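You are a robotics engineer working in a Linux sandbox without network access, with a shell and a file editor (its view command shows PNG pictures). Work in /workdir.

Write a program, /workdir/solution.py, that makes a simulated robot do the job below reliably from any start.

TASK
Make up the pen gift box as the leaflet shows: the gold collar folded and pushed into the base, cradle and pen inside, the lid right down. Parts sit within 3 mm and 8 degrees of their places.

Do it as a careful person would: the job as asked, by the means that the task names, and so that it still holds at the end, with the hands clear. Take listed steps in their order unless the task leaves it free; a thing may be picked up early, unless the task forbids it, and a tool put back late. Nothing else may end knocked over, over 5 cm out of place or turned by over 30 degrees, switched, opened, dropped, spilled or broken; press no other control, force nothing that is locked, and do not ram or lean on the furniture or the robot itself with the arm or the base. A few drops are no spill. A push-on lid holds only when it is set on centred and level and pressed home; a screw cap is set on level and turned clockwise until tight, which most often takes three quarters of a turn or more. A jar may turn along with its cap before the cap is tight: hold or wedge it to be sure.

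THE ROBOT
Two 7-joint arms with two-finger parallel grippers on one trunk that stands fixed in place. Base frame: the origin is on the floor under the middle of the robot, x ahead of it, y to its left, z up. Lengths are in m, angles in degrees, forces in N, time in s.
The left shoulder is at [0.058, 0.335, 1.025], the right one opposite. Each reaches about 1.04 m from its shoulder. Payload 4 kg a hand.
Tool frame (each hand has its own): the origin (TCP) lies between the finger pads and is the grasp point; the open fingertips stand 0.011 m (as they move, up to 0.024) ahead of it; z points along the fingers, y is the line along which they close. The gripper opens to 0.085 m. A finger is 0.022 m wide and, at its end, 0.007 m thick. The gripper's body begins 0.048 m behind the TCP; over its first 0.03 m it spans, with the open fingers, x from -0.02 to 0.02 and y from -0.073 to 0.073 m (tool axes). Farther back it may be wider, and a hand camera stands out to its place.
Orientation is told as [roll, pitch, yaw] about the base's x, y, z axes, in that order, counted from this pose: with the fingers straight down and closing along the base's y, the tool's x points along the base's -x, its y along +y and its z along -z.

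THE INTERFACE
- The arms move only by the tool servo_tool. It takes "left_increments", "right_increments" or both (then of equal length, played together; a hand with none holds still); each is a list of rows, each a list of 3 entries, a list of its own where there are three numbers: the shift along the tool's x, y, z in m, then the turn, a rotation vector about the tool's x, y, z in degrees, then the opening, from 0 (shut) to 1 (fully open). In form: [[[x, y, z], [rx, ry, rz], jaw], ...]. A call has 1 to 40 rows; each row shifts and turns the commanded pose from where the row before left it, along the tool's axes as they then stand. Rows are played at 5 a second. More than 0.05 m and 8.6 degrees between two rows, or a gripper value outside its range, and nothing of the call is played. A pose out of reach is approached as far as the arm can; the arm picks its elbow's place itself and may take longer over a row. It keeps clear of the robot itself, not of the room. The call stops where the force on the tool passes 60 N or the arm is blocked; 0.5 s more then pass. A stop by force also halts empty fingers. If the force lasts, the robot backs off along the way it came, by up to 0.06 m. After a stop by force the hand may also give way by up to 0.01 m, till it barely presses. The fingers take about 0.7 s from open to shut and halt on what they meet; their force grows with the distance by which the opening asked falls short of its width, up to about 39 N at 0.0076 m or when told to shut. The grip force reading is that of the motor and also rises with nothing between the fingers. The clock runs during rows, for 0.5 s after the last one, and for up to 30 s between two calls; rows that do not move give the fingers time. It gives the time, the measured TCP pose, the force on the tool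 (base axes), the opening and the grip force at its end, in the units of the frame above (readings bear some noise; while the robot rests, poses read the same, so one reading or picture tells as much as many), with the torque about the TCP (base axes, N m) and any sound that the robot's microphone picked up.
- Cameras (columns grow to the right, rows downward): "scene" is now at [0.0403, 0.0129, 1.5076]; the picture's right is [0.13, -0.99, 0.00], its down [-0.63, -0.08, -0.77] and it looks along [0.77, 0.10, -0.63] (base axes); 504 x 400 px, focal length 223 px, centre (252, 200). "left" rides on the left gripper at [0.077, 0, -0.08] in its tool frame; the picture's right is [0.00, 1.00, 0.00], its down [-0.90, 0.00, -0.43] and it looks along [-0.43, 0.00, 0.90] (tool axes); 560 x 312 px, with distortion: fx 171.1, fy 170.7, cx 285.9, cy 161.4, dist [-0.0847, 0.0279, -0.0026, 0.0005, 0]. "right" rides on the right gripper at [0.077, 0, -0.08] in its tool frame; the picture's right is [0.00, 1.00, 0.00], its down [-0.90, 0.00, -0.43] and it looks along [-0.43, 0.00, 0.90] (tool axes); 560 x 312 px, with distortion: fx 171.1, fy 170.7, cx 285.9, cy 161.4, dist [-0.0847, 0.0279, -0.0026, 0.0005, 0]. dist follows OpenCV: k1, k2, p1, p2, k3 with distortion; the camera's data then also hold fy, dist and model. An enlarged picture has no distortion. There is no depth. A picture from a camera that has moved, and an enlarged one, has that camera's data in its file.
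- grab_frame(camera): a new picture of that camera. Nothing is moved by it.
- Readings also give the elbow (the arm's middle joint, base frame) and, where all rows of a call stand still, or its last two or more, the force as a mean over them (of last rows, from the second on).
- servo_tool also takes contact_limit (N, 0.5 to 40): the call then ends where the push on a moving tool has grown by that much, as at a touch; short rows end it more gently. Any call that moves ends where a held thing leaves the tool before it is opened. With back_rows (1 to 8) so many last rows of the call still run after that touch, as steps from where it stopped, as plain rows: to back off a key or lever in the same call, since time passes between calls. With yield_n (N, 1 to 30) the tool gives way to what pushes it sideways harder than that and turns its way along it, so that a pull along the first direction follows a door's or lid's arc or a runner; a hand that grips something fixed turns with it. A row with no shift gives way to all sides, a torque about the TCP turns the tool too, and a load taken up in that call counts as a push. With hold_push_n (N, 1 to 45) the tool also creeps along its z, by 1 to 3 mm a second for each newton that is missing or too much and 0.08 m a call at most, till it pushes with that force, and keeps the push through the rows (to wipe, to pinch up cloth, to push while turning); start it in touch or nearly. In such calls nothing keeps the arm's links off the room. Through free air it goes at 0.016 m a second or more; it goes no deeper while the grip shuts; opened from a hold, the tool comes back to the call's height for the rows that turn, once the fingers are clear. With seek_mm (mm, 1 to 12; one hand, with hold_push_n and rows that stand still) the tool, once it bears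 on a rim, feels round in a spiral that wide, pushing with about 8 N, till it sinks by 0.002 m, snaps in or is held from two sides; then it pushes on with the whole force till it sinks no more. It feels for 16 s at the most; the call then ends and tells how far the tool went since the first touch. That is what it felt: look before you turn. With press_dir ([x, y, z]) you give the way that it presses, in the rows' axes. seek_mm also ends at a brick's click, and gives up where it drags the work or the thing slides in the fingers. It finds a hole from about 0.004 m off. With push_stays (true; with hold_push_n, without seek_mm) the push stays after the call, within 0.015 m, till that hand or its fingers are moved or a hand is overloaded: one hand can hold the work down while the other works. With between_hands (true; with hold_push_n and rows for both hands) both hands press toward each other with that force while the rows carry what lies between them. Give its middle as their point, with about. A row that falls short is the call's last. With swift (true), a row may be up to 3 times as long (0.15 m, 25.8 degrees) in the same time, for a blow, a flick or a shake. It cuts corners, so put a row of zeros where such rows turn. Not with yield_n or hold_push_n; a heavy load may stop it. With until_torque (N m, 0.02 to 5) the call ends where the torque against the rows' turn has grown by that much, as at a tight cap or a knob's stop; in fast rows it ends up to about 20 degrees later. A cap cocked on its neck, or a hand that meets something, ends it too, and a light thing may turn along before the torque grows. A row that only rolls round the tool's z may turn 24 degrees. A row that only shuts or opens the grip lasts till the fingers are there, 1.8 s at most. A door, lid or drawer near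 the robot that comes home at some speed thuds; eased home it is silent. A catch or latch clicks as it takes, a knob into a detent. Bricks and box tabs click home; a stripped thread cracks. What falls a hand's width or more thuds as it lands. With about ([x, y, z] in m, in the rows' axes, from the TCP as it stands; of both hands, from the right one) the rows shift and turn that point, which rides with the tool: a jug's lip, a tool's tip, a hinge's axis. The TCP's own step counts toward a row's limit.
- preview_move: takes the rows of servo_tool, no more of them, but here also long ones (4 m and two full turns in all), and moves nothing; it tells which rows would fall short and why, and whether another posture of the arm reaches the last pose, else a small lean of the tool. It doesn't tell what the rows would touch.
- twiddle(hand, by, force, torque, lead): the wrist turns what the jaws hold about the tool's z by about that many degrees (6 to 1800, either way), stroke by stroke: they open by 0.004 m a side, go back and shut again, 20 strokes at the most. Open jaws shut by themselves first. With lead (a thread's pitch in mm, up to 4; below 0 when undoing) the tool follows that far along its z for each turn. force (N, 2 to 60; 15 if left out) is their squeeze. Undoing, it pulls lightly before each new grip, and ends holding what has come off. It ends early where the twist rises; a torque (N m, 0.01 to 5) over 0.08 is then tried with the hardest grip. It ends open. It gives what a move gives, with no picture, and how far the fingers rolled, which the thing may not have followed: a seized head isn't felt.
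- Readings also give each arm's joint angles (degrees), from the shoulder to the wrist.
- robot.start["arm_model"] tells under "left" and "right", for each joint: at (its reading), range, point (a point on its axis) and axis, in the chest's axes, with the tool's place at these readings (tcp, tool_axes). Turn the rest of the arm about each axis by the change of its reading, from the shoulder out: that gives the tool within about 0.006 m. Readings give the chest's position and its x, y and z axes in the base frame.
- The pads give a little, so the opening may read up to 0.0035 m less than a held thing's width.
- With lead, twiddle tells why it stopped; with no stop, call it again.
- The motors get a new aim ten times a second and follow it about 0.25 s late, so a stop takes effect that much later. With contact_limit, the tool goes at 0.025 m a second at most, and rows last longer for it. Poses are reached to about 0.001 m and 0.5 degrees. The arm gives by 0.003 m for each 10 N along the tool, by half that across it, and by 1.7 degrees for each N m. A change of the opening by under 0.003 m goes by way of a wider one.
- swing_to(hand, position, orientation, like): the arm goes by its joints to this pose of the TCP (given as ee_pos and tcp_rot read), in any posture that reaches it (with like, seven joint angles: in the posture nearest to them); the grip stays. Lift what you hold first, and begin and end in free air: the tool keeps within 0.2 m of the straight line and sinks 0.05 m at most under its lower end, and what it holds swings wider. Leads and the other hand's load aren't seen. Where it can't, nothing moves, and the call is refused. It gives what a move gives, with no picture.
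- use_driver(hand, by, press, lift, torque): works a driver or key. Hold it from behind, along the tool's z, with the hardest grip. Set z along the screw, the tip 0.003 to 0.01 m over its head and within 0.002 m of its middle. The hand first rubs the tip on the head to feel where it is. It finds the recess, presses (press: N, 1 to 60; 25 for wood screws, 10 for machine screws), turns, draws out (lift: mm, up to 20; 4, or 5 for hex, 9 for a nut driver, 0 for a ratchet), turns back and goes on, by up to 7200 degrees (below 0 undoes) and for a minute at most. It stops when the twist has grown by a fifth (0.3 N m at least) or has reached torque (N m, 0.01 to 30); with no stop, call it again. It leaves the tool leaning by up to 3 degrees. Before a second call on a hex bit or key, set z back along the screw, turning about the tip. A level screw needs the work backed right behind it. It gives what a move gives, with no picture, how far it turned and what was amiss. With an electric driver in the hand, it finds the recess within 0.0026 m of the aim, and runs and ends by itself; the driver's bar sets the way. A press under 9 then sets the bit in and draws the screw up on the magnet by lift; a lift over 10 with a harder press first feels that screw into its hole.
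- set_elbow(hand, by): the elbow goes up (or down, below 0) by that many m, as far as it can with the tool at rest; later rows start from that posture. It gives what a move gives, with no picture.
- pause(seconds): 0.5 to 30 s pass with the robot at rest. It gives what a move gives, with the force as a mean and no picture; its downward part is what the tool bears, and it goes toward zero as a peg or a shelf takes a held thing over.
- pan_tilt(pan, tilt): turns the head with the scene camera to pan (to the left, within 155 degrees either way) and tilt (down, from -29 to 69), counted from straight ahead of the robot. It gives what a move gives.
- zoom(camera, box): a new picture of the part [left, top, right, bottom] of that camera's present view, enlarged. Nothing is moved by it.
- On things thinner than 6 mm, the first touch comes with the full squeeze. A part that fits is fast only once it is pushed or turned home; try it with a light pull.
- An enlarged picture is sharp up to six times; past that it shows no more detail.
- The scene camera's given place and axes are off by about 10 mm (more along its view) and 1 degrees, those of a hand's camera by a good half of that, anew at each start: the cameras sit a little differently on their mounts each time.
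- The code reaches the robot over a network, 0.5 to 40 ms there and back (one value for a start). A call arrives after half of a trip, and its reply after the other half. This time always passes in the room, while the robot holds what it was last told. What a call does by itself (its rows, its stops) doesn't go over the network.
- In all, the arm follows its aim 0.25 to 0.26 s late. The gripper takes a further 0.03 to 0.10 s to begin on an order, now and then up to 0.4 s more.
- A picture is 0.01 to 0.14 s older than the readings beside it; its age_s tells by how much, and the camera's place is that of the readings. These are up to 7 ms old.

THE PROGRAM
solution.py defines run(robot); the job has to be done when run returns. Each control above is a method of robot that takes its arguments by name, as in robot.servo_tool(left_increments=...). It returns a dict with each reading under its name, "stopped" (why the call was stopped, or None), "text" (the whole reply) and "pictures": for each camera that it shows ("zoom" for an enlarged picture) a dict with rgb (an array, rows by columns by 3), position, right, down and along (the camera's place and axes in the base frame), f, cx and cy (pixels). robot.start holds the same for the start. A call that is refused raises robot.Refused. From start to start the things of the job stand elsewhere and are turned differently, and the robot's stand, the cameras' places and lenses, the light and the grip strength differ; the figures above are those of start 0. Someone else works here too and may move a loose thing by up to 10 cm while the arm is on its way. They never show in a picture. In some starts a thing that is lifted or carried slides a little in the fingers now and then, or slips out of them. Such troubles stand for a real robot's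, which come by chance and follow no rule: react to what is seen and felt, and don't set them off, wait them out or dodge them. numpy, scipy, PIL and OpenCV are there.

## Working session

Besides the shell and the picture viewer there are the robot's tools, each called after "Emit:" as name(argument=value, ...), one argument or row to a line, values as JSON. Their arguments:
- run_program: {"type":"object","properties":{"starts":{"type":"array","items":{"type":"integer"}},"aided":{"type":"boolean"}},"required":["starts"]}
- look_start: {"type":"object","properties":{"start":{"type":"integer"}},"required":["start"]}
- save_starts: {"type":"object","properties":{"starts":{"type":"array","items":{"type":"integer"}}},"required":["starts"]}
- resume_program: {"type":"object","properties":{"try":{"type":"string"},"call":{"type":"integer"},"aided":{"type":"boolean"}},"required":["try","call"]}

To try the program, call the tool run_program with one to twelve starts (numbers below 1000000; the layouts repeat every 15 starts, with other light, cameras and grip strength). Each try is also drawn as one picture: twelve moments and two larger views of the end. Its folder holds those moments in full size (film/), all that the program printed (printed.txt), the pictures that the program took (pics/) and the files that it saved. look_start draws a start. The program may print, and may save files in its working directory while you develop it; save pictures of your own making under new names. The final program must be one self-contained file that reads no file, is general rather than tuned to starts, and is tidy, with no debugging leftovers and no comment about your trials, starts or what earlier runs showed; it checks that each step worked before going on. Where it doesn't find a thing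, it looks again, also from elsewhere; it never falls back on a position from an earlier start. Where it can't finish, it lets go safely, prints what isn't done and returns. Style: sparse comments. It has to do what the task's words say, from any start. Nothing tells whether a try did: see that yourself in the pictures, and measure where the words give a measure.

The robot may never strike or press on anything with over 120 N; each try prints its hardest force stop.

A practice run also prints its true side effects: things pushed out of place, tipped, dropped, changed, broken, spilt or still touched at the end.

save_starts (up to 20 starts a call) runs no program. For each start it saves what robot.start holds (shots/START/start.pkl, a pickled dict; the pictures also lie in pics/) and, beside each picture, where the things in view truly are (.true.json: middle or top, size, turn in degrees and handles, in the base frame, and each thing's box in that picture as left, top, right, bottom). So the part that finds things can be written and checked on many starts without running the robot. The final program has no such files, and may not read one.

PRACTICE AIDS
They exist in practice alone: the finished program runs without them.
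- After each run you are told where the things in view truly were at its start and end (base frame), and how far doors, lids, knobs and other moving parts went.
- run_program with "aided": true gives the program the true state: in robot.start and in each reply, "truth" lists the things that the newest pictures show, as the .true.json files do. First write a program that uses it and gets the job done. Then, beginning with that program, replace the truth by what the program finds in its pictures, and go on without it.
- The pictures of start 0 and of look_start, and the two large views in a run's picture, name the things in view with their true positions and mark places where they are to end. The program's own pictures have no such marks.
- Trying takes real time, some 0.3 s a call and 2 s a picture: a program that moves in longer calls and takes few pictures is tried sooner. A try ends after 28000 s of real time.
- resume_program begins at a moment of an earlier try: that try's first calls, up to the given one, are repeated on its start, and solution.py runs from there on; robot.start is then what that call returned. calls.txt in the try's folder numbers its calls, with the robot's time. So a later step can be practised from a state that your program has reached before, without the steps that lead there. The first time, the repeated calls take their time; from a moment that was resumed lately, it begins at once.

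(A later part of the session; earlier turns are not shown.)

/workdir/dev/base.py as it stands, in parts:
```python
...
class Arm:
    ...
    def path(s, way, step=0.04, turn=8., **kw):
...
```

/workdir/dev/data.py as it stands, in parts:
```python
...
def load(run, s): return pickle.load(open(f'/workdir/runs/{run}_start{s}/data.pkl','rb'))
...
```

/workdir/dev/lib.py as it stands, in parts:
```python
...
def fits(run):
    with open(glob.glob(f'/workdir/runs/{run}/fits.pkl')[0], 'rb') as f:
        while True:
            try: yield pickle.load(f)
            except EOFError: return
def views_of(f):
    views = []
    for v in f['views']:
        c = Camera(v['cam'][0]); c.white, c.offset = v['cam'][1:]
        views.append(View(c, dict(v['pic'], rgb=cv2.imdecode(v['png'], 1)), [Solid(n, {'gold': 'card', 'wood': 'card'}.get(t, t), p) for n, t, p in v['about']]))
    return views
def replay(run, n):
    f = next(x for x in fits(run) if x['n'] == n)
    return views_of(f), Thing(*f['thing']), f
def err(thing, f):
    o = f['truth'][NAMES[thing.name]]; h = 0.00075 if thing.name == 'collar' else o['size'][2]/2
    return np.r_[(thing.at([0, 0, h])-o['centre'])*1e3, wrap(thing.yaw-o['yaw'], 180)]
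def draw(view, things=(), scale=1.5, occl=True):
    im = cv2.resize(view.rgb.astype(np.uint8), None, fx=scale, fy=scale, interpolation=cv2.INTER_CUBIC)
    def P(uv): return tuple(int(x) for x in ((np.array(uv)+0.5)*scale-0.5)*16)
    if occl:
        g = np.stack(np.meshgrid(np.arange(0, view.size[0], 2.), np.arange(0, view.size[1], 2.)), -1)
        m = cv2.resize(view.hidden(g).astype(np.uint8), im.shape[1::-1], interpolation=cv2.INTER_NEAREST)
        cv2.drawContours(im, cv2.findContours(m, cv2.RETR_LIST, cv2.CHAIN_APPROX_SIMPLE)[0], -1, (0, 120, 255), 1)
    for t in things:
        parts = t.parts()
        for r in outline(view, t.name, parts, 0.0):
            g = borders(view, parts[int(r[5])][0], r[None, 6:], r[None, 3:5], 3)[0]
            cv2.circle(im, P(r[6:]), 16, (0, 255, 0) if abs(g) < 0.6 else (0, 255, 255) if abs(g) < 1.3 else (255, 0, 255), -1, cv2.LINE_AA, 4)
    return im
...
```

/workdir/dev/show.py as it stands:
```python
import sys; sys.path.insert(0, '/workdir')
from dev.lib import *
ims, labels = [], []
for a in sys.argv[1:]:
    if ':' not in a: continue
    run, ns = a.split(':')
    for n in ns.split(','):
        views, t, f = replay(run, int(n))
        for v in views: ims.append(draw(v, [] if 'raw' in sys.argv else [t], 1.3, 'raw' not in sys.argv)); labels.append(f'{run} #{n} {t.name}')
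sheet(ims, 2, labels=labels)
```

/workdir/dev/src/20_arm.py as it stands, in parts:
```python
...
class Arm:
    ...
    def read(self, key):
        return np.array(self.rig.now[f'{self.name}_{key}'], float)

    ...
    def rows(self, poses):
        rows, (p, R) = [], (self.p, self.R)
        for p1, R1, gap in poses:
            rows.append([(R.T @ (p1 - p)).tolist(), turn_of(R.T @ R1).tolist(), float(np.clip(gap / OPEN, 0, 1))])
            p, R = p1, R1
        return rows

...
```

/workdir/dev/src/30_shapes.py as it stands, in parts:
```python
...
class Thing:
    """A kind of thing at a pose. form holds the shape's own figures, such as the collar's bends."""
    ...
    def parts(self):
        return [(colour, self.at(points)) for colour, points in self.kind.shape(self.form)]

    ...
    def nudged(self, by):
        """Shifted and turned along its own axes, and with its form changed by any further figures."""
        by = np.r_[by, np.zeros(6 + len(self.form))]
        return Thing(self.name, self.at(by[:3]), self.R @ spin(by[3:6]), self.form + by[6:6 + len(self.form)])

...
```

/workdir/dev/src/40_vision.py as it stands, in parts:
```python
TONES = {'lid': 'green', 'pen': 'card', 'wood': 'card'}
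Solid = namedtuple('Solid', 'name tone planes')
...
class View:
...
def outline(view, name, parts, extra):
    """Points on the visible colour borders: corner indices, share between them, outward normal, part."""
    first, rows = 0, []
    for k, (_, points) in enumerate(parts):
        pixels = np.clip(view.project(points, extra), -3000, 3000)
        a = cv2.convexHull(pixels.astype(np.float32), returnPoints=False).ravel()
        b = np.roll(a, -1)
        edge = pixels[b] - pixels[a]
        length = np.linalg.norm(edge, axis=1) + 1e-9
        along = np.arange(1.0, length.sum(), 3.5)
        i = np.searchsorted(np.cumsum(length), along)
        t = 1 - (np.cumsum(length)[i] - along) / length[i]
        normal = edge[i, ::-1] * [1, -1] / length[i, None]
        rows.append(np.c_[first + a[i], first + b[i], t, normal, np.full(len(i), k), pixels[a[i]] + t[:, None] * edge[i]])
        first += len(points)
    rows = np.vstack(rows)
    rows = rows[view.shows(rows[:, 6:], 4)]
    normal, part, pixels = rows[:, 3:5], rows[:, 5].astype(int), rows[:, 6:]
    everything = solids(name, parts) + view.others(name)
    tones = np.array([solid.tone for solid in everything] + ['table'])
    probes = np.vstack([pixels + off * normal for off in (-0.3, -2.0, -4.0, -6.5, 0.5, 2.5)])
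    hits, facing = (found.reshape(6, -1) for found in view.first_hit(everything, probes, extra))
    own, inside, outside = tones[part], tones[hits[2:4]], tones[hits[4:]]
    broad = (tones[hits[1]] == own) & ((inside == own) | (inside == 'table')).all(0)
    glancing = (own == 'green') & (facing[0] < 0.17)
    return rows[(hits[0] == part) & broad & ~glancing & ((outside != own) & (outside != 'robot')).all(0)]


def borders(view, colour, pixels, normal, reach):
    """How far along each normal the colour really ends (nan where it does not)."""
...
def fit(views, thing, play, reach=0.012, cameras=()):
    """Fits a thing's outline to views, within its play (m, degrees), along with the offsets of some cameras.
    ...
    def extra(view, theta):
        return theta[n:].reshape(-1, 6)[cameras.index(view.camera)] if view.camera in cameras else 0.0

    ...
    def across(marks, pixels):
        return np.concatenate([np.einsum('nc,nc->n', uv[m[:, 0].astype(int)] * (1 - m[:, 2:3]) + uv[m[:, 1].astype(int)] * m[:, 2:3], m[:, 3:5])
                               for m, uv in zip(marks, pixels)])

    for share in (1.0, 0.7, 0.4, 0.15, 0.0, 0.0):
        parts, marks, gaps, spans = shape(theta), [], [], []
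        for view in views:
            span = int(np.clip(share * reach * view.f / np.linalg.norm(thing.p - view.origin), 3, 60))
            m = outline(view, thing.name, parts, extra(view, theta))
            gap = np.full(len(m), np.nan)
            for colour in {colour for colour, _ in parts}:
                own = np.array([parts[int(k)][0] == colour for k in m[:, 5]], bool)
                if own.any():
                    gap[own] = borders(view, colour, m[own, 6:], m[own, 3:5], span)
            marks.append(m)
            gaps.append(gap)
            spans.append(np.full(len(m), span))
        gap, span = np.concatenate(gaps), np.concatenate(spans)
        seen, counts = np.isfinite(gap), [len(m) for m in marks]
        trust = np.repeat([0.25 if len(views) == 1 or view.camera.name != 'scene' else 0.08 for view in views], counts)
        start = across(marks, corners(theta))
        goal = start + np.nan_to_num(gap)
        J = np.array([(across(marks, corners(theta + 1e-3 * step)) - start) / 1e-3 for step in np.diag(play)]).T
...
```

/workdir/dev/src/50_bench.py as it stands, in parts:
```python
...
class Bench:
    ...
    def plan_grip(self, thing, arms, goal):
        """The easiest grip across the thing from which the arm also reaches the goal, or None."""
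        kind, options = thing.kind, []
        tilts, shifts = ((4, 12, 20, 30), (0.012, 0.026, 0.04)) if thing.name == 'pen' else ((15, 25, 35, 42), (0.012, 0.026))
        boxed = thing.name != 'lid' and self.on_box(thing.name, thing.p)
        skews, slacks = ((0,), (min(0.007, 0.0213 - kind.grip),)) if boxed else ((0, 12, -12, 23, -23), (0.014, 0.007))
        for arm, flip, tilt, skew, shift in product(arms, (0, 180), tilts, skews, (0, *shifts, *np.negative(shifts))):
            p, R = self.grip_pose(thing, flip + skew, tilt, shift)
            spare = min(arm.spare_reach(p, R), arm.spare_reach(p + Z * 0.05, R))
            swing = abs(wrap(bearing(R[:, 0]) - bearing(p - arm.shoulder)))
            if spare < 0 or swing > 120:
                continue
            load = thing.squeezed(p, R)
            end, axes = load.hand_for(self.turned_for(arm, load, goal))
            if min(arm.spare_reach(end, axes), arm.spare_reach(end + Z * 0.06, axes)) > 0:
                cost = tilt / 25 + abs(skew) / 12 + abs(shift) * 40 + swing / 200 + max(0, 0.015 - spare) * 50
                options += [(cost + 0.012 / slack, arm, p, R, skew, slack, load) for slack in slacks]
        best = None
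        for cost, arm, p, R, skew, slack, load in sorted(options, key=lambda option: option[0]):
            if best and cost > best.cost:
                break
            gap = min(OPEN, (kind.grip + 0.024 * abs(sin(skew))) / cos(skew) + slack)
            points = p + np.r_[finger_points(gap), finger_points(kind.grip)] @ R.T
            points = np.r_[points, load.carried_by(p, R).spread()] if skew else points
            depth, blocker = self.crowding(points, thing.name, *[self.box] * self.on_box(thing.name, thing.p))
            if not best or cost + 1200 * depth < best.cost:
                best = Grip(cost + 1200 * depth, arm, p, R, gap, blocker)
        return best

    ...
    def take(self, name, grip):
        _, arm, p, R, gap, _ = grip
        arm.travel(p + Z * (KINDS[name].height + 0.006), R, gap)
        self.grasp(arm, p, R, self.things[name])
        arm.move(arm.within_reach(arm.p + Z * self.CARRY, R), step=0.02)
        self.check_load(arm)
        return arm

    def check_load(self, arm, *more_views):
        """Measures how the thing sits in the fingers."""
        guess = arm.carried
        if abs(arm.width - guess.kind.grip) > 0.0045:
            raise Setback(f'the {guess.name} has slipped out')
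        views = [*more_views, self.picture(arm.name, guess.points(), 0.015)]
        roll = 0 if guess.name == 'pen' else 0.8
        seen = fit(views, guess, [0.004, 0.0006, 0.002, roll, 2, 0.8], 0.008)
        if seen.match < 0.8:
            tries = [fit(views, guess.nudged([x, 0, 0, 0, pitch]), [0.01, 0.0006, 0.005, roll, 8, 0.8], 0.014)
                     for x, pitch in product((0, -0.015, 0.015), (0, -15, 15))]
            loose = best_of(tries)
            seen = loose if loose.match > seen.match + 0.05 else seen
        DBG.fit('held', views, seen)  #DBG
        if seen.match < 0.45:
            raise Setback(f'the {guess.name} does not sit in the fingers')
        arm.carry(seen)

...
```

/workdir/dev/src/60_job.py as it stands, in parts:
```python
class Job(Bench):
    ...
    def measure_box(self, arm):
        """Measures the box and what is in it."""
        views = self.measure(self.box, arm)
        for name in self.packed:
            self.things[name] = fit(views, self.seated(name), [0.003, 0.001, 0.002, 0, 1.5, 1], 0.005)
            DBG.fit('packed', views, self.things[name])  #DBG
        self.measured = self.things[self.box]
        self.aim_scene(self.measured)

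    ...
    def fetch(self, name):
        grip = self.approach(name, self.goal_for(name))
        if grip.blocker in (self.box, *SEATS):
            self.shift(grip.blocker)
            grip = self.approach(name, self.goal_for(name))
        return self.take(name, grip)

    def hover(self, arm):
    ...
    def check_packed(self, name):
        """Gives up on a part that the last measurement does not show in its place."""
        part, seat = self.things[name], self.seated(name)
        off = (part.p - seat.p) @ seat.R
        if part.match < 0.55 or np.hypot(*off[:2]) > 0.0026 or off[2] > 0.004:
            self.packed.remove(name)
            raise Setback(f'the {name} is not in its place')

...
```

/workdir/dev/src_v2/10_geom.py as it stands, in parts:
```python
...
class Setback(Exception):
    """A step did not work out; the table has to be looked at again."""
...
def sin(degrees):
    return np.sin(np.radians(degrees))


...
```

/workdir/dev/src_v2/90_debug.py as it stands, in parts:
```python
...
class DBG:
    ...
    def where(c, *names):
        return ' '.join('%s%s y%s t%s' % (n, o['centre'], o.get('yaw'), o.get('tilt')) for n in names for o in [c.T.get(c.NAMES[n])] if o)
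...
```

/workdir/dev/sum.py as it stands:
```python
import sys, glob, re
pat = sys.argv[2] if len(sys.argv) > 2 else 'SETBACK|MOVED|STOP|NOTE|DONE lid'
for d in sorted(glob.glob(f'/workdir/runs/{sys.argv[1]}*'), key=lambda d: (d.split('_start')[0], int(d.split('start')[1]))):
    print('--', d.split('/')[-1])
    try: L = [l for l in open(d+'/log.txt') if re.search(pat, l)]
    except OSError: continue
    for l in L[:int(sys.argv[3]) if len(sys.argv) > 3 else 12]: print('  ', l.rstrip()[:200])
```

Emit:
run_program(
  starts=[1,3,5,6],
  aided=true,
)

```text
start 1: the program ran to its end; ended at 498 s after 370 calls; force stops 0; side effects: none; picture: runs/026_start1/film.png
truly, at the start (base frame, m): pen box base middle [0.817, 0.106, 0.752], turned 122.0 degrees; gold card collar middle [0.658, 0.16, 0.753], turned -80.0 degrees; velvet pen cradle middle [0.771, 0.315, 0.751], turned -175.0 degrees; lacquer pen middle [0.764, -0.237, 0.746], turned -12.0 degrees; pen box lid middle [0.715, -0.032, 0.75], turned 177.0 degrees; pen rest middle [0.65, -0.2, 0.745], turned -90.0 degrees; gold card collar left wall middle [0.641, 0.258, 0.753], turned to -0.0 degrees (shut 90.0, open 0.0); gold card collar front wall middle [0.617, 0.153, 0.753], turned to -0.0 degrees (shut 90.0, open 0.0); gold card collar back wall middle [0.699, 0.168, 0.753], turned to -0.0 degrees (shut 90.0, open 0.0); gold card collar right wall middle [0.675, 0.063, 0.753], turned to -0.0 degrees (shut 90.0, open 0.0)
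truly, at the end (base frame, m): pen box base middle [0.575, -0.091, 0.752], turned 92.0 degrees; gold card collar middle [0.574, -0.091, 0.744], turned -88.0 degrees; velvet pen cradle middle [0.574, -0.09, 0.755], turned 92.0 degrees; lacquer pen middle [0.574, -0.091, 0.767], turned 92.0 degrees; pen box lid middle [0.575, -0.092, 0.774], turned 92.0 degrees; gold card collar right wall middle [0.578, -0.174, 0.76], turned to 87.4 degrees (shut 90.0, open 0.0); pen rest middle [0.65, -0.2, 0.745], turned -90.0 degrees
truly, parts that move: gold card collar left wall turns from 90 (shut) to 0 (open) degrees: -0 at the start, -3.7 to 100.5 on the way, 91.1 at the end; gold card collar front wall turns from 90 (shut) to 0 (open) degrees: -0 at the start, -0 to 89.8 on the way, 89.6 at the end; gold card collar back wall turns from 90 (shut) to 0 (open) degrees: -0 at the start, -0 to 88.5 on the way, 88.3 at the end; gold card collar right wall turns from 90 (shut) to 0 (open) degrees: -0 at the start, -4.7 to 88.3 on the way, 87.4 at the end
pen: the pen is not in its place
The gift box is made up.

start 3: the program ran to its end; ended at 455 s after 344 calls; force stops 0; side effects: none; picture: runs/026_start3/film.png
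truly, at the start (base frame, m): pen box base middle [0.832, 0.013, 0.752], turned 120.0 degrees; gold card collar middle [0.684, -0.04, 0.753], turned -106.0 degrees; velvet pen cradle middle [0.768, 0.297, 0.751], turned 122.0 degrees; lacquer pen middle [0.568, -0.2, 0.751], turned -85.0 degrees; pen box lid middle [0.787, -0.297, 0.75], turned 130.0 degrees; pen rest middle [0.568, -0.2, 0.745], turned -85.0 degrees; gold card collar right wall middle [0.656, -0.135, 0.753], turned to -0.0 degrees (shut 90.0, open 0.0); gold card collar front wall middle [0.644, -0.028, 0.753], turned to -0.0 degrees (shut 90.0, open 0.0); gold card collar left wall middle [0.711, 0.055, 0.753], turned to -0.0 degrees (shut 90.0, open 0.0); gold card collar back wall middle [0.724, -0.052, 0.753], turned to -0.0 degrees (shut 90.0, open 0.0)
truly, at the end (base frame, m): pen box base middle [0.594, 0.06, 0.752], turned 73.0 degrees; gold card collar middle [0.594, 0.061, 0.744], turned -107.0 degrees; velvet pen cradle middle [0.595, 0.06, 0.755], turned 73.0 degrees; lacquer pen middle [0.595, 0.059, 0.767], turned -107.0 degrees; pen box lid middle [0.594, 0.059, 0.774], turned -107.0 degrees; pen rest middle [0.568, -0.201, 0.745], turned -85.0 degrees
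truly, parts that move: gold card collar right wall turns from 90 (shut) to 0 (open) degrees: -0 at the start, -5.5 to 99 on the way, 86.8 at the end; gold card collar front wall turns from 90 (shut) to 0 (open) degrees: -0 at the start, -1.8 to 90.3 on the way, 89.9 at the end; gold card collar left wall turns from 90 (shut) to 0 (open) degrees: -0 at the start, -4.6 to 92.2 on the way, 91.9 at the end; gold card collar back wall turns from 90 (shut) to 0 (open) degrees: -0 at the start, -1.4 to 88.2 on the way, 88.1 at the end
The gift box is made up.

start 5: the program ran to its end; ended at 484 s after 356 calls; force stops 0; side effects: none; picture: runs/026_start5/film.png
truly, at the start (base frame, m): pen box base middle [0.812, 0.073, 0.752], turned -173.0 degrees; gold card collar middle [0.641, 0.072, 0.753], turned -89.0 degrees; velvet pen cradle middle [0.723, 0.323, 0.751], turned -127.0 degrees; lacquer pen middle [0.542, -0.189, 0.746], turned 88.0 degrees; pen box lid middle [0.835, -0.244, 0.75], turned 94.0 degrees; gold card collar left wall middle [0.64, 0.171, 0.753], turned to -0.0 degrees (shut 90.0, open 0.0); gold card collar front wall middle [0.599, 0.072, 0.753], turned to -0.0 degrees (shut 90.0, open 0.0); pen rest middle [0.618, -0.127, 0.745], turned -78.0 degrees; gold card collar back wall middle [0.683, 0.073, 0.753], turned to -0.0 degrees (shut 90.0, open 0.0); gold card collar right wall middle [0.642, -0.026, 0.753], turned to -0.0 degrees (shut 90.0, open 0.0)
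truly, at the end (base frame, m): pen box base middle [0.584, 0.265, 0.752], turned 74.0 degrees; gold card collar middle [0.584, 0.265, 0.744], turned -106.0 degrees; velvet pen cradle middle [0.584, 0.265, 0.755], turned 75.0 degrees; lacquer pen middle [0.584, 0.266, 0.767], turned 75.0 degrees; pen box lid middle [0.584, 0.265, 0.774], turned 74.0 degrees; gold card collar left wall middle [0.606, 0.345, 0.76], turned to 89.6 degrees (shut 90.0, open 0.0); gold card collar front wall middle [0.56, 0.272, 0.76], turned to 89.4 degrees (shut 90.0, open 0.0); gold card collar back wall middle [0.609, 0.258, 0.76], turned to 88.5 degrees (shut 90.0, open 0.0); gold card collar right wall middle [0.562, 0.186, 0.76], turned to 88.5 degrees (shut 90.0, open 0.0)
truly, parts that move: gold card collar left wall turns from 90 (shut) to 0 (open) degrees: -0 at the start, -4.8 to 89.7 on the way, 89.6 at the end; gold card collar front wall turns from 90 (shut) to 0 (open) degrees: -0 at the start, -0 to 89.5 on the way, 89.4 at the end; gold card collar back wall turns from 90 (shut) to 0 (open) degrees: -0 at the start, -0.5 to 88.7 on the way, 88.5 at the end; gold card collar right wall turns from 90 (shut) to 0 (open) degrees: -0 at the start, -4.1 to 99.6 on the way, 88.5 at the end
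lid: the lid does not sit in the fingers
The gift box is made up.

start 6: the program ran to its end; ended at 500 s after 365 calls; force stops 0; side effects: none; picture: runs/026_start6/film.png
truly, at the start (base frame, m): pen box base middle [0.826, 0.268, 0.752], turned -91.0 degrees; gold card collar middle [0.607, 0.186, 0.753], turned -80.0 degrees; velvet pen cradle middle [0.702, 0.377, 0.751], turned -85.0 degrees; lacquer pen middle [0.584, -0.06, 0.746], turned -105.0 degrees; pen box lid middle [0.726, 0.076, 0.75], turned -84.0 degrees; pen rest middle [0.65, -0.1, 0.745], turned -90.0 degrees; gold card collar right wall middle [0.623, 0.089, 0.753], turned to -0.0 degrees (shut 90.0, open 0.0); gold card collar left wall middle [0.59, 0.284, 0.753], turned to -0.0 degrees (shut 90.0, open 0.0); gold card collar front wall middle [0.565, 0.179, 0.753], turned to -0.0 degrees (shut 90.0, open 0.0); gold card collar back wall middle [0.648, 0.194, 0.753], turned to -0.0 degrees (shut 90.0, open 0.0)
truly, at the end (base frame, m): pen box base middle [0.583, -0.241, 0.752], turned -91.0 degrees; gold card collar middle [0.583, -0.241, 0.744], turned -91.0 degrees; velvet pen cradle middle [0.584, -0.24, 0.755], turned -91.0 degrees; lacquer pen middle [0.584, -0.24, 0.767], turned -91.0 degrees; pen box lid middle [0.583, -0.24, 0.774], turned -91.0 degrees; gold card collar right wall middle [0.582, -0.323, 0.76], turned to 91.5 degrees (shut 90.0, open 0.0); gold card collar front wall middle [0.558, -0.241, 0.76], turned to 88.9 degrees (shut 90.0, open 0.0); gold card collar back wall middle [0.609, -0.242, 0.76], turned to 89.1 degrees (shut 90.0, open 0.0); wooden block middle [0.607, 0.186, 0.746], turned -80.0 degrees; gold card collar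 left wall middle [0.585, -0.158, 0.76], turned to 87.1 degrees (shut 90.0, open 0.0)
truly, parts that move: gold card collar right wall turns from 90 (shut) to 0 (open) degrees: -0 at the start, -4.6 to 91.7 on the way, 91.5 at the end; gold card collar left wall turns from 90 (shut) to 0 (open) degrees: -0 at the start, -4.1 to 96.1 on the way, 87.1 at the end; gold card collar front wall turns from 90 (shut) to 0 (open) degrees: -0 at the start, -0 to 89 on the way, 88.9 at the end; gold card collar back wall turns from 90 (shut) to 0 (open) degrees: -0 at the start, -0 to 89.3 on the way, 89.1 at the end
collar: stopped in row 3 (left hand): the held thing left the tool; the commanded pose is now the measured one
pen: stopped in row 3 (right hand): the held thing left the tool; the commanded pose is now the measured one
The gift box is made up.
```

```bash
cd /workdir; python3 dev/sum.py 026 'SETBACK|MOVED|STOP|NOTE|SLIDE|on rim|pressed|lid press|closed' 30
```

```text
-- 026_start1
   [138 216s] SLIDE gold card collar [  0.7 -72.9  74.5] -> [ -3.1 -71.8  76.8] tilt 1 z 0.824 w 0.0014 _run_code>collar_step>set_with_both>carry_tray
   [157 236s] on rim 0.0006 0.1546 base[0.575, -0.09, 0.752] y90.0 t0 collar[0.575, -0.09, 0.762] y-90.0 t0
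   [161 244s] pressed 0.0005 [-0.9 -0.8  6.4] 0.076 [0.55 0.04 0.53] base[0.576, -0.09, 0.752] y90.0 t0
   [259 357s] SETBACK the pen is not in its place at work:1611 > <lambda>:1603 > pack:1518 > check_packed:1509
   [358 483s] lid press -0.0002 [-1.4 -1.3 12.9] [-0.2   0.12  0.  ]
   [359 484s] STOP stopped in row 3 (right hand): the held thing left the tool; the commanded pose is now the measured one _run_code>lid_step>rise>move
   [363 488s] #61 closed  right [574.7 -91.6 739.9] tilt [-0. -0.] [-0.4] m [0.98] err [-0.3 -0.6 -0.1] yaw 0.4
   [366 491s] #62 closed  right [574.7 -91.5 740. ] tilt [-0. -0.] [-0.4] m [0.98 0.97] err [-0.3 -0.5  0. ] yaw 0.4
-- 026_start3
   [58 94s] SLIDE pen box base [-2.3 -0.1 17.9] -> [-4.8  0.5 21.6] tilt 1 z 0.806 w 0.0579 prepare>shift>put_down>travel
   [90 134s] SLIDE gold card collar [102.4   0.3  17.1] -> [101.5  -0.1  26.1] tilt 9 z 0.87 w 0.0478 _run_code>collar_step>fold_collar>travel
   [172 242s] on rim 0.0006 0.7373 base[0.593, 0.06, 0.752] y74.0 t0 collar[0.594, 0.06, 0.763] y-106.0 t1
   [178 252s] pressed -0.0007 [-1.2  1.3  7.1] 0.0767 [ 0.24  0.27 -0.72] base[0.595, 0.059, 0.752] y74.0 t0
   [179 253s] STOP stopped in row 3 (left hand): the held thing left the tool; the commanded pose is now the measured one _run_code>collar_step>press_collar>move
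   [332 440s] lid press -0.0014 [-1.6  0.5 13.9] [0.14 0.01 0.04]
   [333 441s] STOP stopped in row 3 (left hand): the held thing left the tool; the commanded pose is now the measured one _run_code>lid_step>rise>move
   [337 444s] #58 closed  left [594.9  58.9 740.7] tilt [-0. -0.] [-0.2] m [0.99] err [ 0.9 -1.1  0.7] yaw -0.0
   [340 448s] #59 closed  left [594.6  58.9 740.4] tilt [-0.  0.] [-0.6] m [1.   0.98] err [ 0.6 -1.1  0.4] yaw -0.0
-- 026_start5
   [161 240s] on rim 0.0004 0.4796 base[0.585, 0.27, 0.752] y75.0 t0 collar[0.585, 0.27, 0.762] y-105.0 t0
   [166 249s] pressed 0.0002 [-0.8  0.2  9.7] 0.0765 [-0.4  -2.58  0.18] base[0.583, 0.265, 0.752] y75.0 t0
   [291 399s] SETBACK the lid does not sit in the fingers at work:1611 > lid_step:1551 > fetch:1232 > take:1036 > check_load:1054
   [344 471s] lid press -0.0009 [ 0.3  0.1 13.3] [0.06 0.   0.  ]
   [345 472s] STOP stopped in row 3 (left hand): the held thing left the tool; the commanded pose is now the measured one _run_code>lid_step>rise>move
   [349 476s] #55 closed  left [584.5 264.2 739.9] tilt [-0. -0.] [-0.8] m [0.99] err [ 0.5 -0.8 -0.1] yaw 0.6
   [352 479s] #56 closed  left [584.5 264.3 739.9] tilt [ 0. -0.] [-0.7] m [1.   0.99] err [ 0.5 -0.7 -0.1] yaw 0.6
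-- 026_start6
   [53 86s] STOP stopped in row 3 (left hand): the held thing left the tool; the commanded pose is now the measured one prepare>shift>take>move
   [53 86s] SETBACK stopped in row 3 (left hand): the held thing left the tool; the commanded pose is now the measured one at work:1611 > collar_step:1495 > prepare:1210 > shift:1161 > take:1035 > move:1
   [178 267s] on rim 0.0007 0.1219 base[0.583, -0.24, 0.752] y-90.0 t0 collar[0.583, -0.24, 0.763] y-90.0 t0
   [182 276s] pressed 0.0012 [-1.3 -1.1  8.7] 0.0728 [2.08 0.16 1.15] base[0.583, -0.239, 0.752] y-90.0 t0
   [183 276s] STOP stopped in row 2 (right hand): the held thing left the tool; the commanded pose is now the measured one _run_code>collar_step>press_collar>move
   [257 370s] STOP stopped in row 3 (right hand): the held thing left the tool; the commanded pose is now the measured one pack>fetch>take>move
   [257 370s] SETBACK stopped in row 3 (right hand): the held thing left the tool; the commanded pose is now the measured one at work:1611 > <lambda>:1603 > pack:1514 > fetch:1232 > take:1035 > move:191 
   [353 486s] lid press -0.002 [-2.7  0.  13.8] [-0.05  0.07 -0.02]
   [354 487s] STOP stopped in row 3 (right hand): the held thing left the tool; the commanded pose is now the measured one _run_code>lid_step>rise>move
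   [358 491s] #59 closed  right [ 583.2 -240.3  740.5] tilt [-0. -0.] [-0.6] m [0.99] err [0.2 0.7 0.5] yaw 0.1
   [361 494s] #60 closed  right [ 583.2 -240.3  740.5] tilt [-0. -0.] [-0.5] m [0.99 0.99] err [0.2 0.7 0.5] yaw 0.1
```

```bash
cd /workdir; grep -B9 -A22 "SETBACK" runs/026_start1/log.txt | cut -c1-190; echo; grep -B7 -A6 "SETBACK" runs/026_start5/log.txt | cut -c1-190;  echo; grep -B3 -A9 "SETBACK" runs/026_start6/log.txt | cut -c1-190
```

```text
[235 332s] #39 pen held right [576.3 -89.  804.4] tilt [-3.7 -0. ]  m [0.12 0.99] err [ 0.3 -1.4  4.4] yaw -0.1
[238 336s] stands 0.933 [0.01 0.04 0.  ] -0.0239
[239 336s] #40 pen held right [575.4 -90.2 789.3] tilt [0. 0.]  m [0.   0.99] err [-0.6 -1.2  4.3] yaw -0.6
[249 346s] pen down [ 0.27 -0.15  7.22] [ 0.2 -1.1  6.1]
[255 353s] #41 box  right [576.7 -90.7 739.9] tilt [-0. -0.] [87.  88.4 88.2 88.2  0.2] m [0.89] err [-0.3  0.3 -0.1] yaw -0.4
[258 357s] #42 box  right [577.4 -90.7 740.3] tilt [-0. -0.] [87.3 89.5 88.7 88.7  0.4] m [0.76 0.98] err [0.4 0.3 0.3] yaw -0.4
[258 357s] #43 cradle packed right [576.6 -90.  744.9] tilt [-0.1 -0. ]  m [0.86 0.89] err [-0.4  0.   0.9] yaw 0.4
[258 357s] #44 pen packed right [576.3 -88.2 763. ] tilt [0.4 0. ]  m [0.95 0.96] err [-0.7  1.8  2. ] yaw 0.4
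[259 357s] aim 0.9141 [-0.14 -5.92  5.17 -0.36  0.02  0.01]
[259 357s] SETBACK the pen is not in its place at work:1611 > <lambda>:1603 > pack:1518 > check_packed:1509
[262 365s] ===== pen
[264 366s] #45 pen  scene [591.  -96.  739.9] tilt [0. 0.]  m 0 err [ 14.   -6.  -21.1] yaw 6.0
[264 366s] stands 0.6634 [ 0.64 -0.14  0.  ] 0.2079
[267 372s] #46 pen  right [574.2 -85.9 773.5] tilt [-9.9 -0.3]  m [0.88] err [-2.8  5.1 12.4] yaw -1.8
[271 381s] #47 pen  left [572.4 -88.1 774.2] tilt [-9.6 -0.5]  m [1.] err [-4.6  2.9 13.2] yaw -2.5
[274 383s] #48 pen  left [576.2 -88.5 762.9] tilt [ 1.3 -0.2]  m [0.75 0.97] err [-0.8  1.4  1.9] yaw 0.6
[274 383s] grip pen 2.125 gap 0.019 tilt 2.6789 at [ 1.23 -0.   23.79] None
[279 391s] grasp left pen width 0.0121 force 22.5 [-0.6  1.3  4.8] [ 1.72 -1.52  2.82]
[282 393s] #49 pen held left [576.7 -88.7 819.2] tilt [ 1.1 -0.3]  m [0.98] err [-0.3  0.2  2.2] yaw -0.2
[285 395s] stands 0.9167 [1.36 0.28 0.  ] 0.0141
[286 395s] #50 pen held left [578.6 -91.6 799.4] tilt [-0.6 -0.2]  m [0.93 0.95] err [-0.5  0.5  1.4] yaw -0.2
[289 398s] stands 0.9296 [1.37 0.17 0.  ] -0.0331
[290 398s] #51 pen held left [578.  -90.2 788.3] tilt [-0.3 -0.2]  m [0.   0.94] err [-0.1  0.9  1.3] yaw -0.3
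[301 409s] pen down [ 0.67 -0.3   1.92] [-0.2 -0.6  2.5]
[307 416s] #52 box  left [578.3 -90.5 740. ] tilt [ 0. -0.] [86.8 89.  88.6 88.6  0.5] m [0.93] err [ 0.3 -0.5  0. ] yaw -0.4
[310 420s] #53 box  left [577.9 -90.5 739.7] tilt [-0.  0.] [87.4 88.3 88.4 88.3  0.4] m [0.96 0.99] err [-0.1 -0.5 -0.3] yaw -0.3
[310 420s] #54 cradle packed left [577.5 -89.5 743.5] tilt [-0.5 -0. ]  m [0.84 0.86] err [-0.5 -0.4 -0.5] yaw 0.6
[310 420s] #55 pen packed left [577.5 -89.4 760.6] tilt [0.1 0. ]  m [0.98 0.94] err [-0.5  0.6 -0.4] yaw 0.5
[311 420s] aim 0.969 [-0.89  2.   -5.5   0.11  0.03  0.02]
[311 420s] DONE pen base[0.578, -0.09, 0.752] y92.0 t0 collar[0.578, -0.09, 0.744] y-88.0 t0 cradle[0.578, -0.089, 0.755] y91.0 t0 pen[0.578, -0.09, 0.767] y91.0 t9 lid[0.715, -0.032, 0.75] 
[311 420s] ===== lid
[315 427s] stands 0.8434 [-0.46  0.62  0.  ] -0.8543

[272 374s] ===== lid
[277 382s] stands 0.939 [0.48 0.23 0.  ] 0.015
[280 387s] #46 lid  right [ 835.1 -243.7  739.9] tilt [ 0. -0.]  m [0.98] err [ 0.1  0.3 -0.1] yaw -0.1
[283 390s] #47 lid  right [ 835.1 -243.8  739.9] tilt [ 0. -0.]  m [0.98 0.99] err [ 0.1  0.2 -0.1] yaw -0.2
[283 390s] grip lid 5.1745 gap 0.085 tilt 42.0 at [-7.88  3.35 25.33] None
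[288 397s] grasp right lid width 0.0609 force 25.7 [-2.  -0.3  3.6] [0.91 0.59 4.48]
[291 399s] #48 lid held right [ 833.1 -249.5  791.6] tilt [26.5 -0.2]  m [0.45] err [-3.3 -8.9 -6.5] yaw -7.0 t0
[291 399s] SETBACK the lid does not sit in the fingers at work:1611 > lid_step:1551 > fetch:1232 > take:1036 > check_load:1054
[291 399s] spot lid [736.   -15.   739.94] 90.0 score 0.0209
[300 417s] ===== lid
[302 418s] #49 lid  scene [736.9 -20.1 740. ] tilt [-0.  0.]  m [0.8] err [ 0.9 -3.1 -0. ] yaw -0.0
[302 418s] stands 0.9268 [0.41 0.08 0.  ] 0.0153
[305 424s] #50 lid  left [735.5 -17.  739.9] tilt [ 0. -0.]  m [0.99] err [-0.5  0.  -0.1] yaw -0.1
[308 427s] #51 lid  left [735.5 -17.  740. ] tilt [-0. -0.]  m [0.99 0.99] err [-0.5 -0.  -0. ] yaw -0.1

[45 74s] grip base 4.4889 gap 0.085 tilt 35.0 at [ 6.76  2.87 26.71] None
[52 84s] grasp left base width 0.0596 force 17.0 [-0.5  0.   3.8] [ 0.79 -1.01  1.4 ]
[53 86s] STOP stopped in row 3 (left hand): the held thing left the tool; the commanded pose is now the measured one prepare>shift>take>move
[53 86s] SETBACK stopped in row 3 (left hand): the held thing left the tool; the commanded pose is now the measured one at work:1611 > collar_step:1495 > prepare:1210 > shift:1161 > take:103
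[57 93s] ===== collar
[59 94s] #10 base  scene [832.5 271.1 740.5] tilt [-0.  0.]  m [0.98] err [6.5 2.1 0.5] yaw 0.7
[59 94s] #11 pen  scene [583.1 -60.9 740.5] tilt [-0.2  0. ]  m [0.61] err [-0.8 -0.9  0.5] yaw -0.8
[59 94s] spot base [ 583.   -240.    740.49] 90.0 score 0.0178
[62 101s] #12 base  left [825.8 269.8 740.5] tilt [0. 0.]  m [1.] err [-0.2  0.8  0.5] yaw 0.4
[65 104s] #13 base  left [825.8 269.2 740.6] tilt [ 0. -0.]  m [1. 1.] err [-0.2  0.2  0.6] yaw 0.4
[65 104s] grip base 2.7098 gap 0.072 tilt 35.0 at [ 7.34  0.   26.71] None
[72 114s] grasp left base width 0.0581 force 12.2 [0.  1.1 0.1] [ 0.22 -0.22  0.53]
[75 116s] #14 base held left [824.5 267.7 802. ] tilt [-0.2  0. ]  m [0.99] err [-0.5 -0.2  1. ] yaw 0.4 t0
--
[251 361s] grip pen 1.2543 gap 0.026 tilt 4.1274 at [-1.22  0.   25.52] None
[256 368s] grasp right pen width 0.0123 force 14.0 [-0.1 -0.7  1. ] [ 0.54  0.89 -0.2 ]
[257 370s] STOP stopped in row 3 (right hand): the held thing left the tool; the commanded pose is now the measured one pack>fetch>take>move
[257 370s] SETBACK stopped in row 3 (right hand): the held thing left the tool; the commanded pose is now the measured one at work:1611 > <lambda>:1603 > pack:1514 > fetch:1232 > take:1035 >
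[261 377s] ===== pen
[263 378s] #43 pen  scene [586.2 -56.1 740.5] tilt [-0.2  0. ]  m [0.68] err [1.2 8.  0.5] yaw -1.7
[263 378s] stands 0.9178 [-1.01  0.85  0.  ] -0.1526
[266 384s] #44 pen  right [584.8 -65.6 740.4] tilt [-0.1  0. ]  m [1.] err [-0.2 -1.5  0.4] yaw -0.4
[267 384s] #45 rest  right [ 650.3 -100.6  740.5] tilt [ 0. -0.]  m [0.94] err [ 0.3 -0.6  0.5] yaw 0.2
[270 386s] #46 pen  right [584.8 -65.6 740. ] tilt [0.2 0. ]  m [1.   0.99] err [-0.2 -1.7 -0. ] yaw -0.4
[270 386s] grip pen 1.2547 gap 0.026 tilt 4.1563 at [-1.22  0.   25.31] None
[274 391s] grasp right pen width 0.0116 force 13.8 [ 0.2  0.1 -0.1] [-0.25  1.19  0.5 ]
[277 394s] #47 pen held right [583.6 -67.5 800.2] tilt [-0.2  0.1]  m [0.95] err [-0.4 -1.5 -0.8] yaw -0.5
```

```bash
cd /workdir; python3 dev/show.py 026_start5:47,48 026_start1:40,44 raw
```

```text
(no output)
```

View /tmp/t.png

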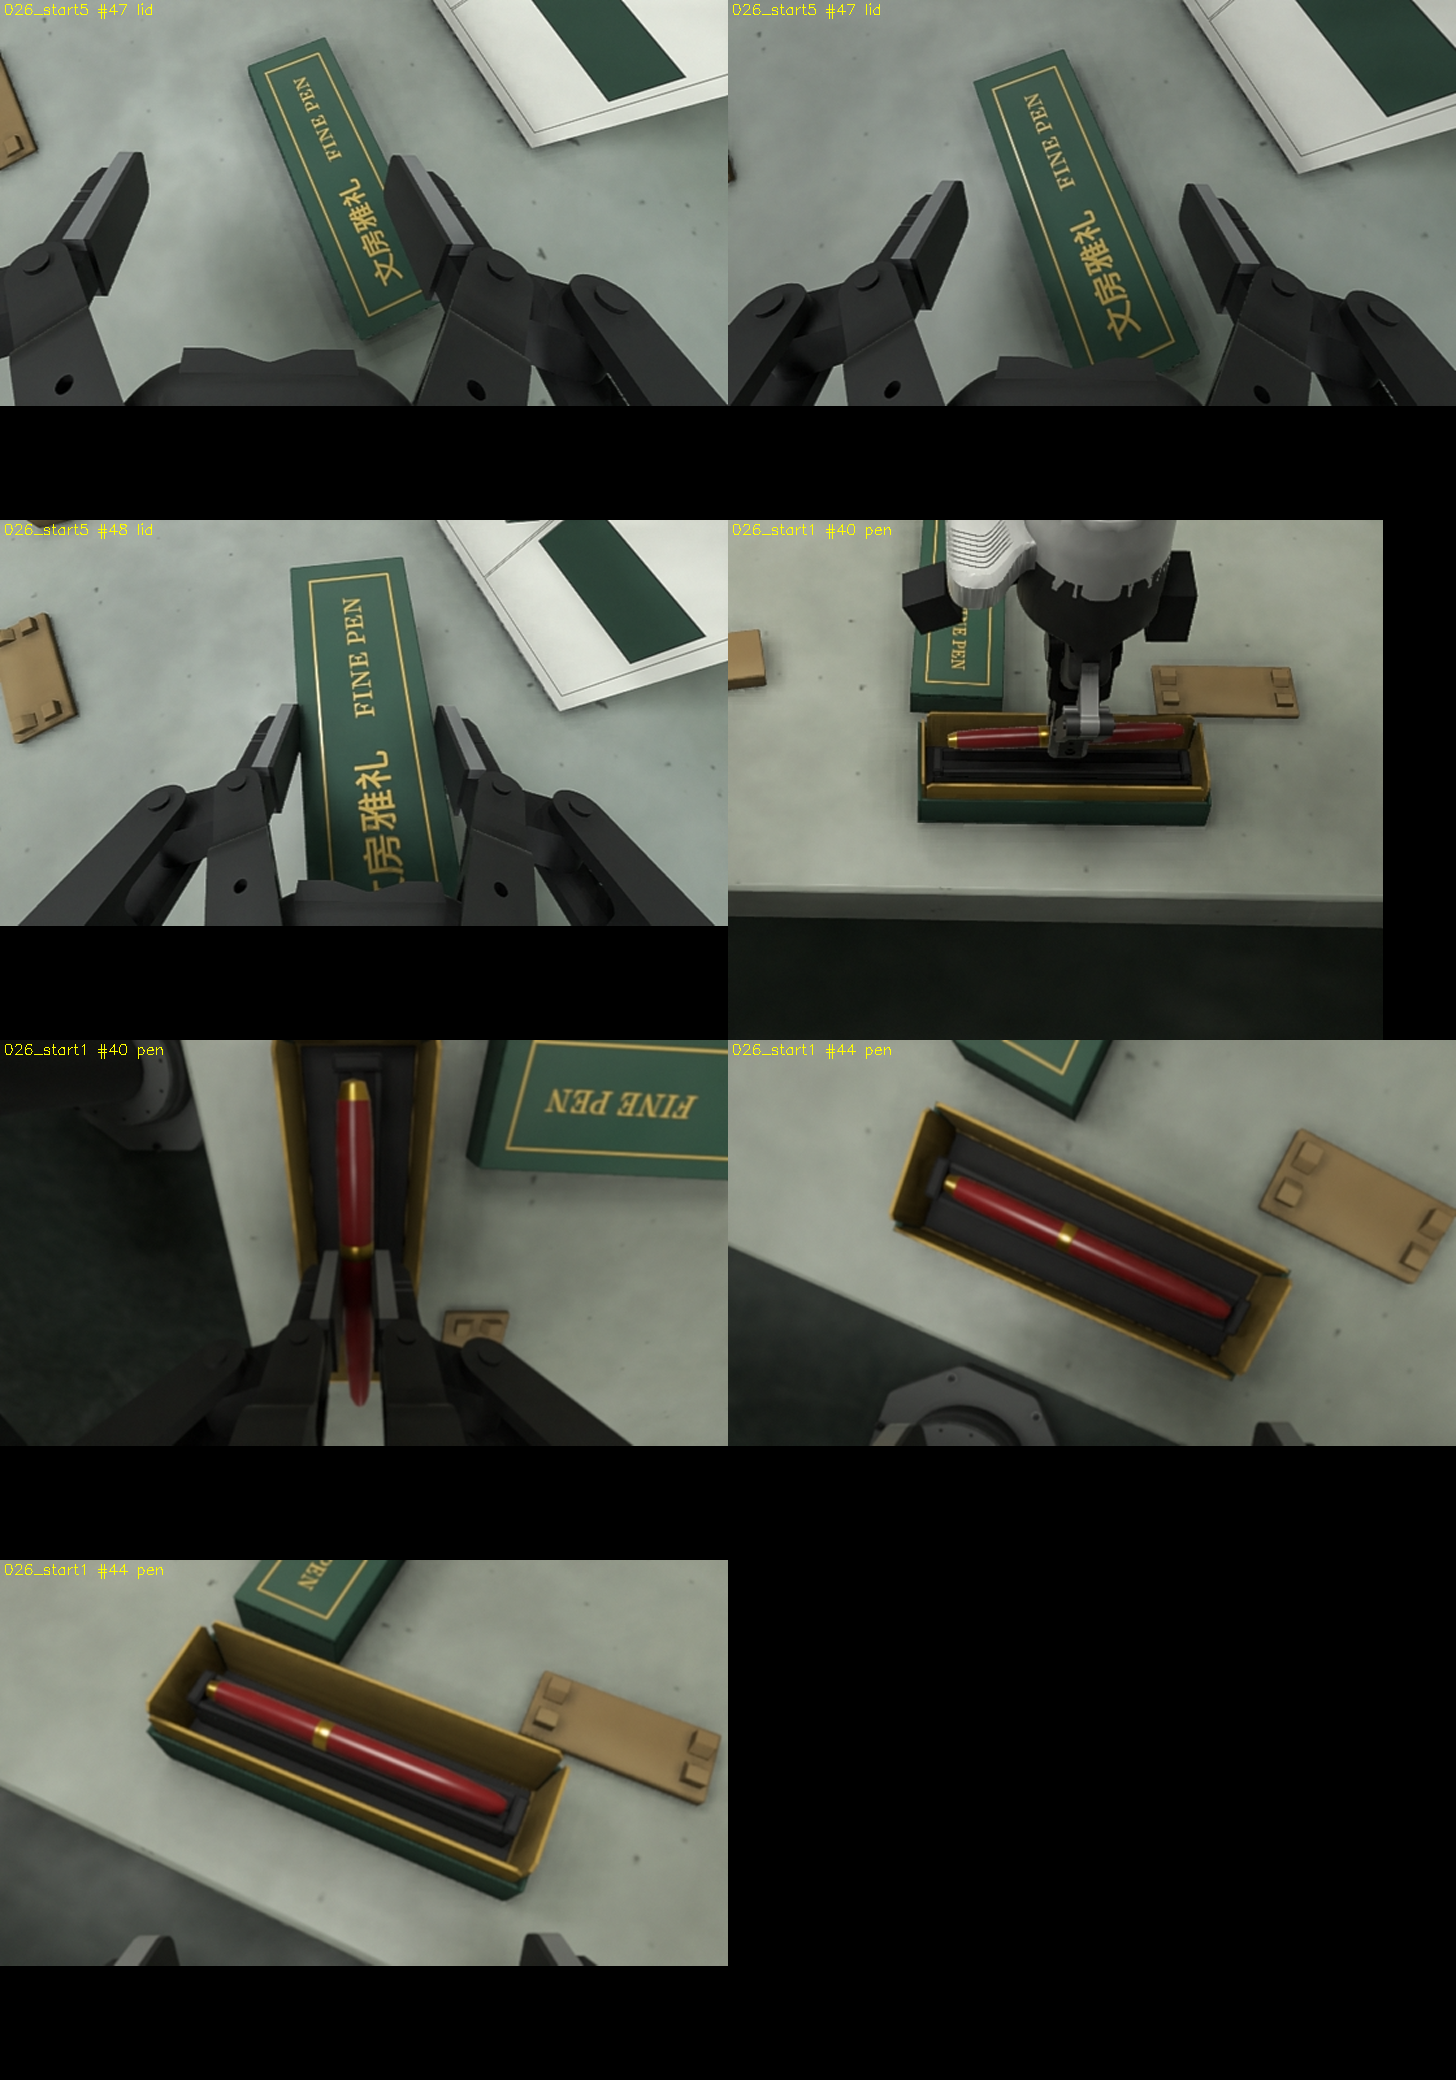

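```bash
cd /workdir; python3 - <<'EOF'
import sys; sys.path.insert(0,'/workdir')
from dev.ed import F
with F('40') as f:
    f.rep("TONES = {'lid': 'green', 'pen': 'card', 'wood': 'card'}", "TONES = {'lid': 'green', 'wood': 'card'}")
    f.rep('''corner indices, share between them, outward normal, part."""''', '''corner indices, share between them, outward normal, part and pixel; and their colours."""''')
    f.rep('''    return rows[(hits[0] == part) & broad & ~glancing & ((outside != own) & (outside != 'robot')).all(0)]
''','''    visible = (hits[0] == part) & broad & ~glancing & ((outside != own) & (outside != 'robot')).all(0)
    colours = np.where((own == 'pen') & (outside == 'card').any(0), 'red', np.array([colour for colour, _ in parts])[part])
    return rows[visible], colours[visible]
''')
    f.sub("            m = outline(view, thing.name, parts, extra(view, theta))", "            marks.append(m)", '''            m, colours = outline(view, thing.name, parts, extra(view, theta))
            gap = np.full(len(m), np.nan)
            for colour in set(colours):
                own = colours == colour
                gap[own] = borders(view, colour, m[own, 6:], m[own, 3:5], span)
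''')
with F('50') as f:
    f.rep("fit(views, guess.nudged([x, 0, 0, 0, pitch]), [0.01, 0.0006, 0.005, roll, 8, 0.8], 0.014)", "fit(views, guess.nudged([x, 0, 0, 0, pitch]), [0.01, 0.0015, 0.005, 2 * roll, 8, 4], 0.014)")
    f.rep("cost = tilt / 25 + abs(skew) / 12 +", "cost = tilt / 25 + abs(skew) * (0.04 + 2 * kind.grip) +")
with F('60') as f:
    f.rep("[0.003, 0.001, 0.002, 0, 1.5, 1], 0.005)", "[0.003, 0.001, 0.0004, 0, 1, 1], 0.005)")
    f.rep("if part.match < 0.55 or np.hypot(*off[:2]) > 0.0026 or off[2] > 0.004:", "if part.match < 0.55 or np.hypot(*off[:2]) > 0.0026:")
    f.rep("        return self.take(name, grip)\n", '''        arm = self.take(name, grip)
        if abs(arm.load.R[1, 0]) > sin(3):
            raise Setback(f'the {name} sits askew in the fingers')
        return arm
''')
s=open('dev/lib.py').read()
s=s.replace("for r in outline(view, t.name, parts, 0.0):\n            g = borders(view, parts[int(r[5])][0],", "for r, c in zip(*outline(view, t.name, parts, 0.0)):\n            g = borders(view, c,")
s=s.replace("Solid(n, {'gold': 'card', 'wood': 'card'}.get(t, t), p)", "Solid(n, 'pen' if n == 'pen' else t, p)")
open('dev/lib.py','w').write(s)
EOF
cat > /tmp/a.py <<'EOF'
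import sys; sys.path.insert(0, '/workdir')
from dev.lib import *
for run in ['023_start2','023_start4','026_start1','026_start3','026_start5','026_start6']:
    for f in fits(run):
        t = Thing(*f['thing'])
        if t.name=='pen' and (f['tag']=='packed' or (f['tag']=='held' and len(f['views'])==2)):
            play = [0.003, 0.001, 0.0004, 0, 1, 1] if f['tag']=='packed' else f['play']
            g = Thing(*f['guess'])
            n = fit(views_of(f), g, play, f['reach'])
            print(run, f['n'], f['tag'], err(t,f).round(1), '->', err(n,f).round(1), np.round(n.matches,2), 'off', ((n.p-g.p)@g.R*1e3).round(1), np.degrees(n.R[2,0]).round(1))
v,t,f = replay('026_start5',48); g=Thing(*f['guess'])
n = fit(v, g.nudged([0,0,0,0,0]), [0.01, 0.0015, 0.005, 1.6, 8, 4], 0.014); print(err(n,f), n.match, n.lean, g.lean)
EOF
python3 /tmp/a.py
```

```text
023_start2 53 held [ 0.4 -1.   0.4  0.1] -> [ 0.4 -1.   0.6  0. ] [0.93 0.97] off [ 0.5 -0.   0.5] 0.7
023_start2 54 held [ 0.4 -0.8  1.5  0.2] -> [ 0.4 -0.8  1.1  0.2] [0.83 0.9 ] off [ 0.1 -0.1 -0.1] 0.9
023_start2 58 packed [-0.2 -1.3  1.5 -0.6] -> [-0.1 -1.1  0.4 -0.6] [0.97 0.93] off [-0.7 -0.5  0.2] 0.2
023_start2 70 packed [ 0.1 -0.5 -0.  -0.6] -> [ 0.1 -0.5 -0.1 -0.6] [0.97 0.96] off [-0.5 -0.7  0. ] -0.0
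023_start4 56 held [ 0.4 -0.2  1.5  0.3] -> [ 0.3 -0.2  0.5  0.3] [0.91 0.63] off [ 0.1  0.1 -0.9] 0.4
023_start4 57 held [-0.1  0.3  2.   0.2] -> [-0.4 -0.1  0.4  0.3] [0.87 0.66] off [ 0.1  0.  -0.7] 0.4
023_start4 61 packed [0.4 0.6 1.8 0.3] -> [0.5 0.5 0.4 0.3] [0.95 0.88] off [ 1.3 -0.4  0.2] -0.1
026_start1 39 held [ 0.3 -1.4  4.4 -0.1] -> [-0.  -1.2  0.   0.3] [0.89 0.61] off [-15.2   0.1  -0.1] 0.1
026_start1 40 held [-0.6 -1.2  4.3 -0.6] -> [-0.6 -1.2  4.3 -0.6] [0.35 0.95] off [ 0.2 -0.  -0.1] 0.0
026_start1 44 packed [-0.7  1.8  2.   0.4] -> [-0.5  1.4  0.2  0.4] [0.96 0.39] off [2.  0.9 0.4] -0.3
026_start1 50 held [-0.5  0.5  1.4 -0.2] -> [-0.4  0.5  1.2 -0.3] [0.91 0.96] off [-0.5 -0.  -0.7] -1.0
026_start1 51 held [-0.1  0.9  1.3 -0.3] -> [ 0.   1.   1.3 -0.4] [0.88 0.96] off [ 0.3 -0.2  0.3] -0.6
026_start1 55 packed [-0.5  0.6 -0.4  0.5] -> [-0.4  0.5 -0.7  0.5] [0.98 0.96] off [0.9 0.3 0.1] 0.1
026_start3 46 held [-0.5 -0.9  0.8 -0.6] -> [-0.5 -0.9  1.1 -0.6] [0.91 0.97] off [ 0.6 -0.2  0.9] -0.3
026_start3 47 held [-0.3 -0.8  1.2 -0.5] -> [-0.4 -0.8  0.9 -0.6] [0.86 0.97] off [0.2 0.3 0.1] -0.3
026_start3 51 packed [-0.5 -1.5  1.6  0.2] -> [-0.2 -1.1  0.4  0.2] [0.98 0.97] off [-1.2 -0.7  0.2] 0.0
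026_start5 40 held [-0.8 -1.2  1.1  0.4] -> [-0.7 -1.   1.1  0.4] [0.94 0.92] off [-1.  -0.2 -0.1] -0.5
026_start5 41 held [-0.8 -0.4  1.2 -0.1] -> [-0.8 -0.3  0.7 -0.1] [1.   0.95] off [ 0.6  0.1 -0.2] -0.3
026_start5 45 packed [0.6 0.2 0.1 0.3] -> [ 0.7  0.1 -0.5  0.2] [0.97 0.8 ] off [-1.1  0.   0.2] -0.1
026_start6 48 held [ 0.6 -0.7 -1.2  0.2] -> [ 0.5 -0.7 -1.3  0.2] [0.97 0.9 ] off [ 1.2  0.  -0.7] 0.5
026_start6 49 held [-0.  -1.1 -1.   0.2] -> [-0.3 -1.1 -0.6 -0. ] [0.9  0.94] off [0.2 0.2 0.5] 1.7
026_start6 53 packed [ 0.1 -1.4  2.3 -0.3] -> [ 0.2 -1.   0.4 -0.3] [0.98 0.76] off [-0.5 -0.6  0.2] 0.5
[-0.17  0.06 -0.22 -0.33] 1.0 0.26146624629744153 0.22294333361420665
```

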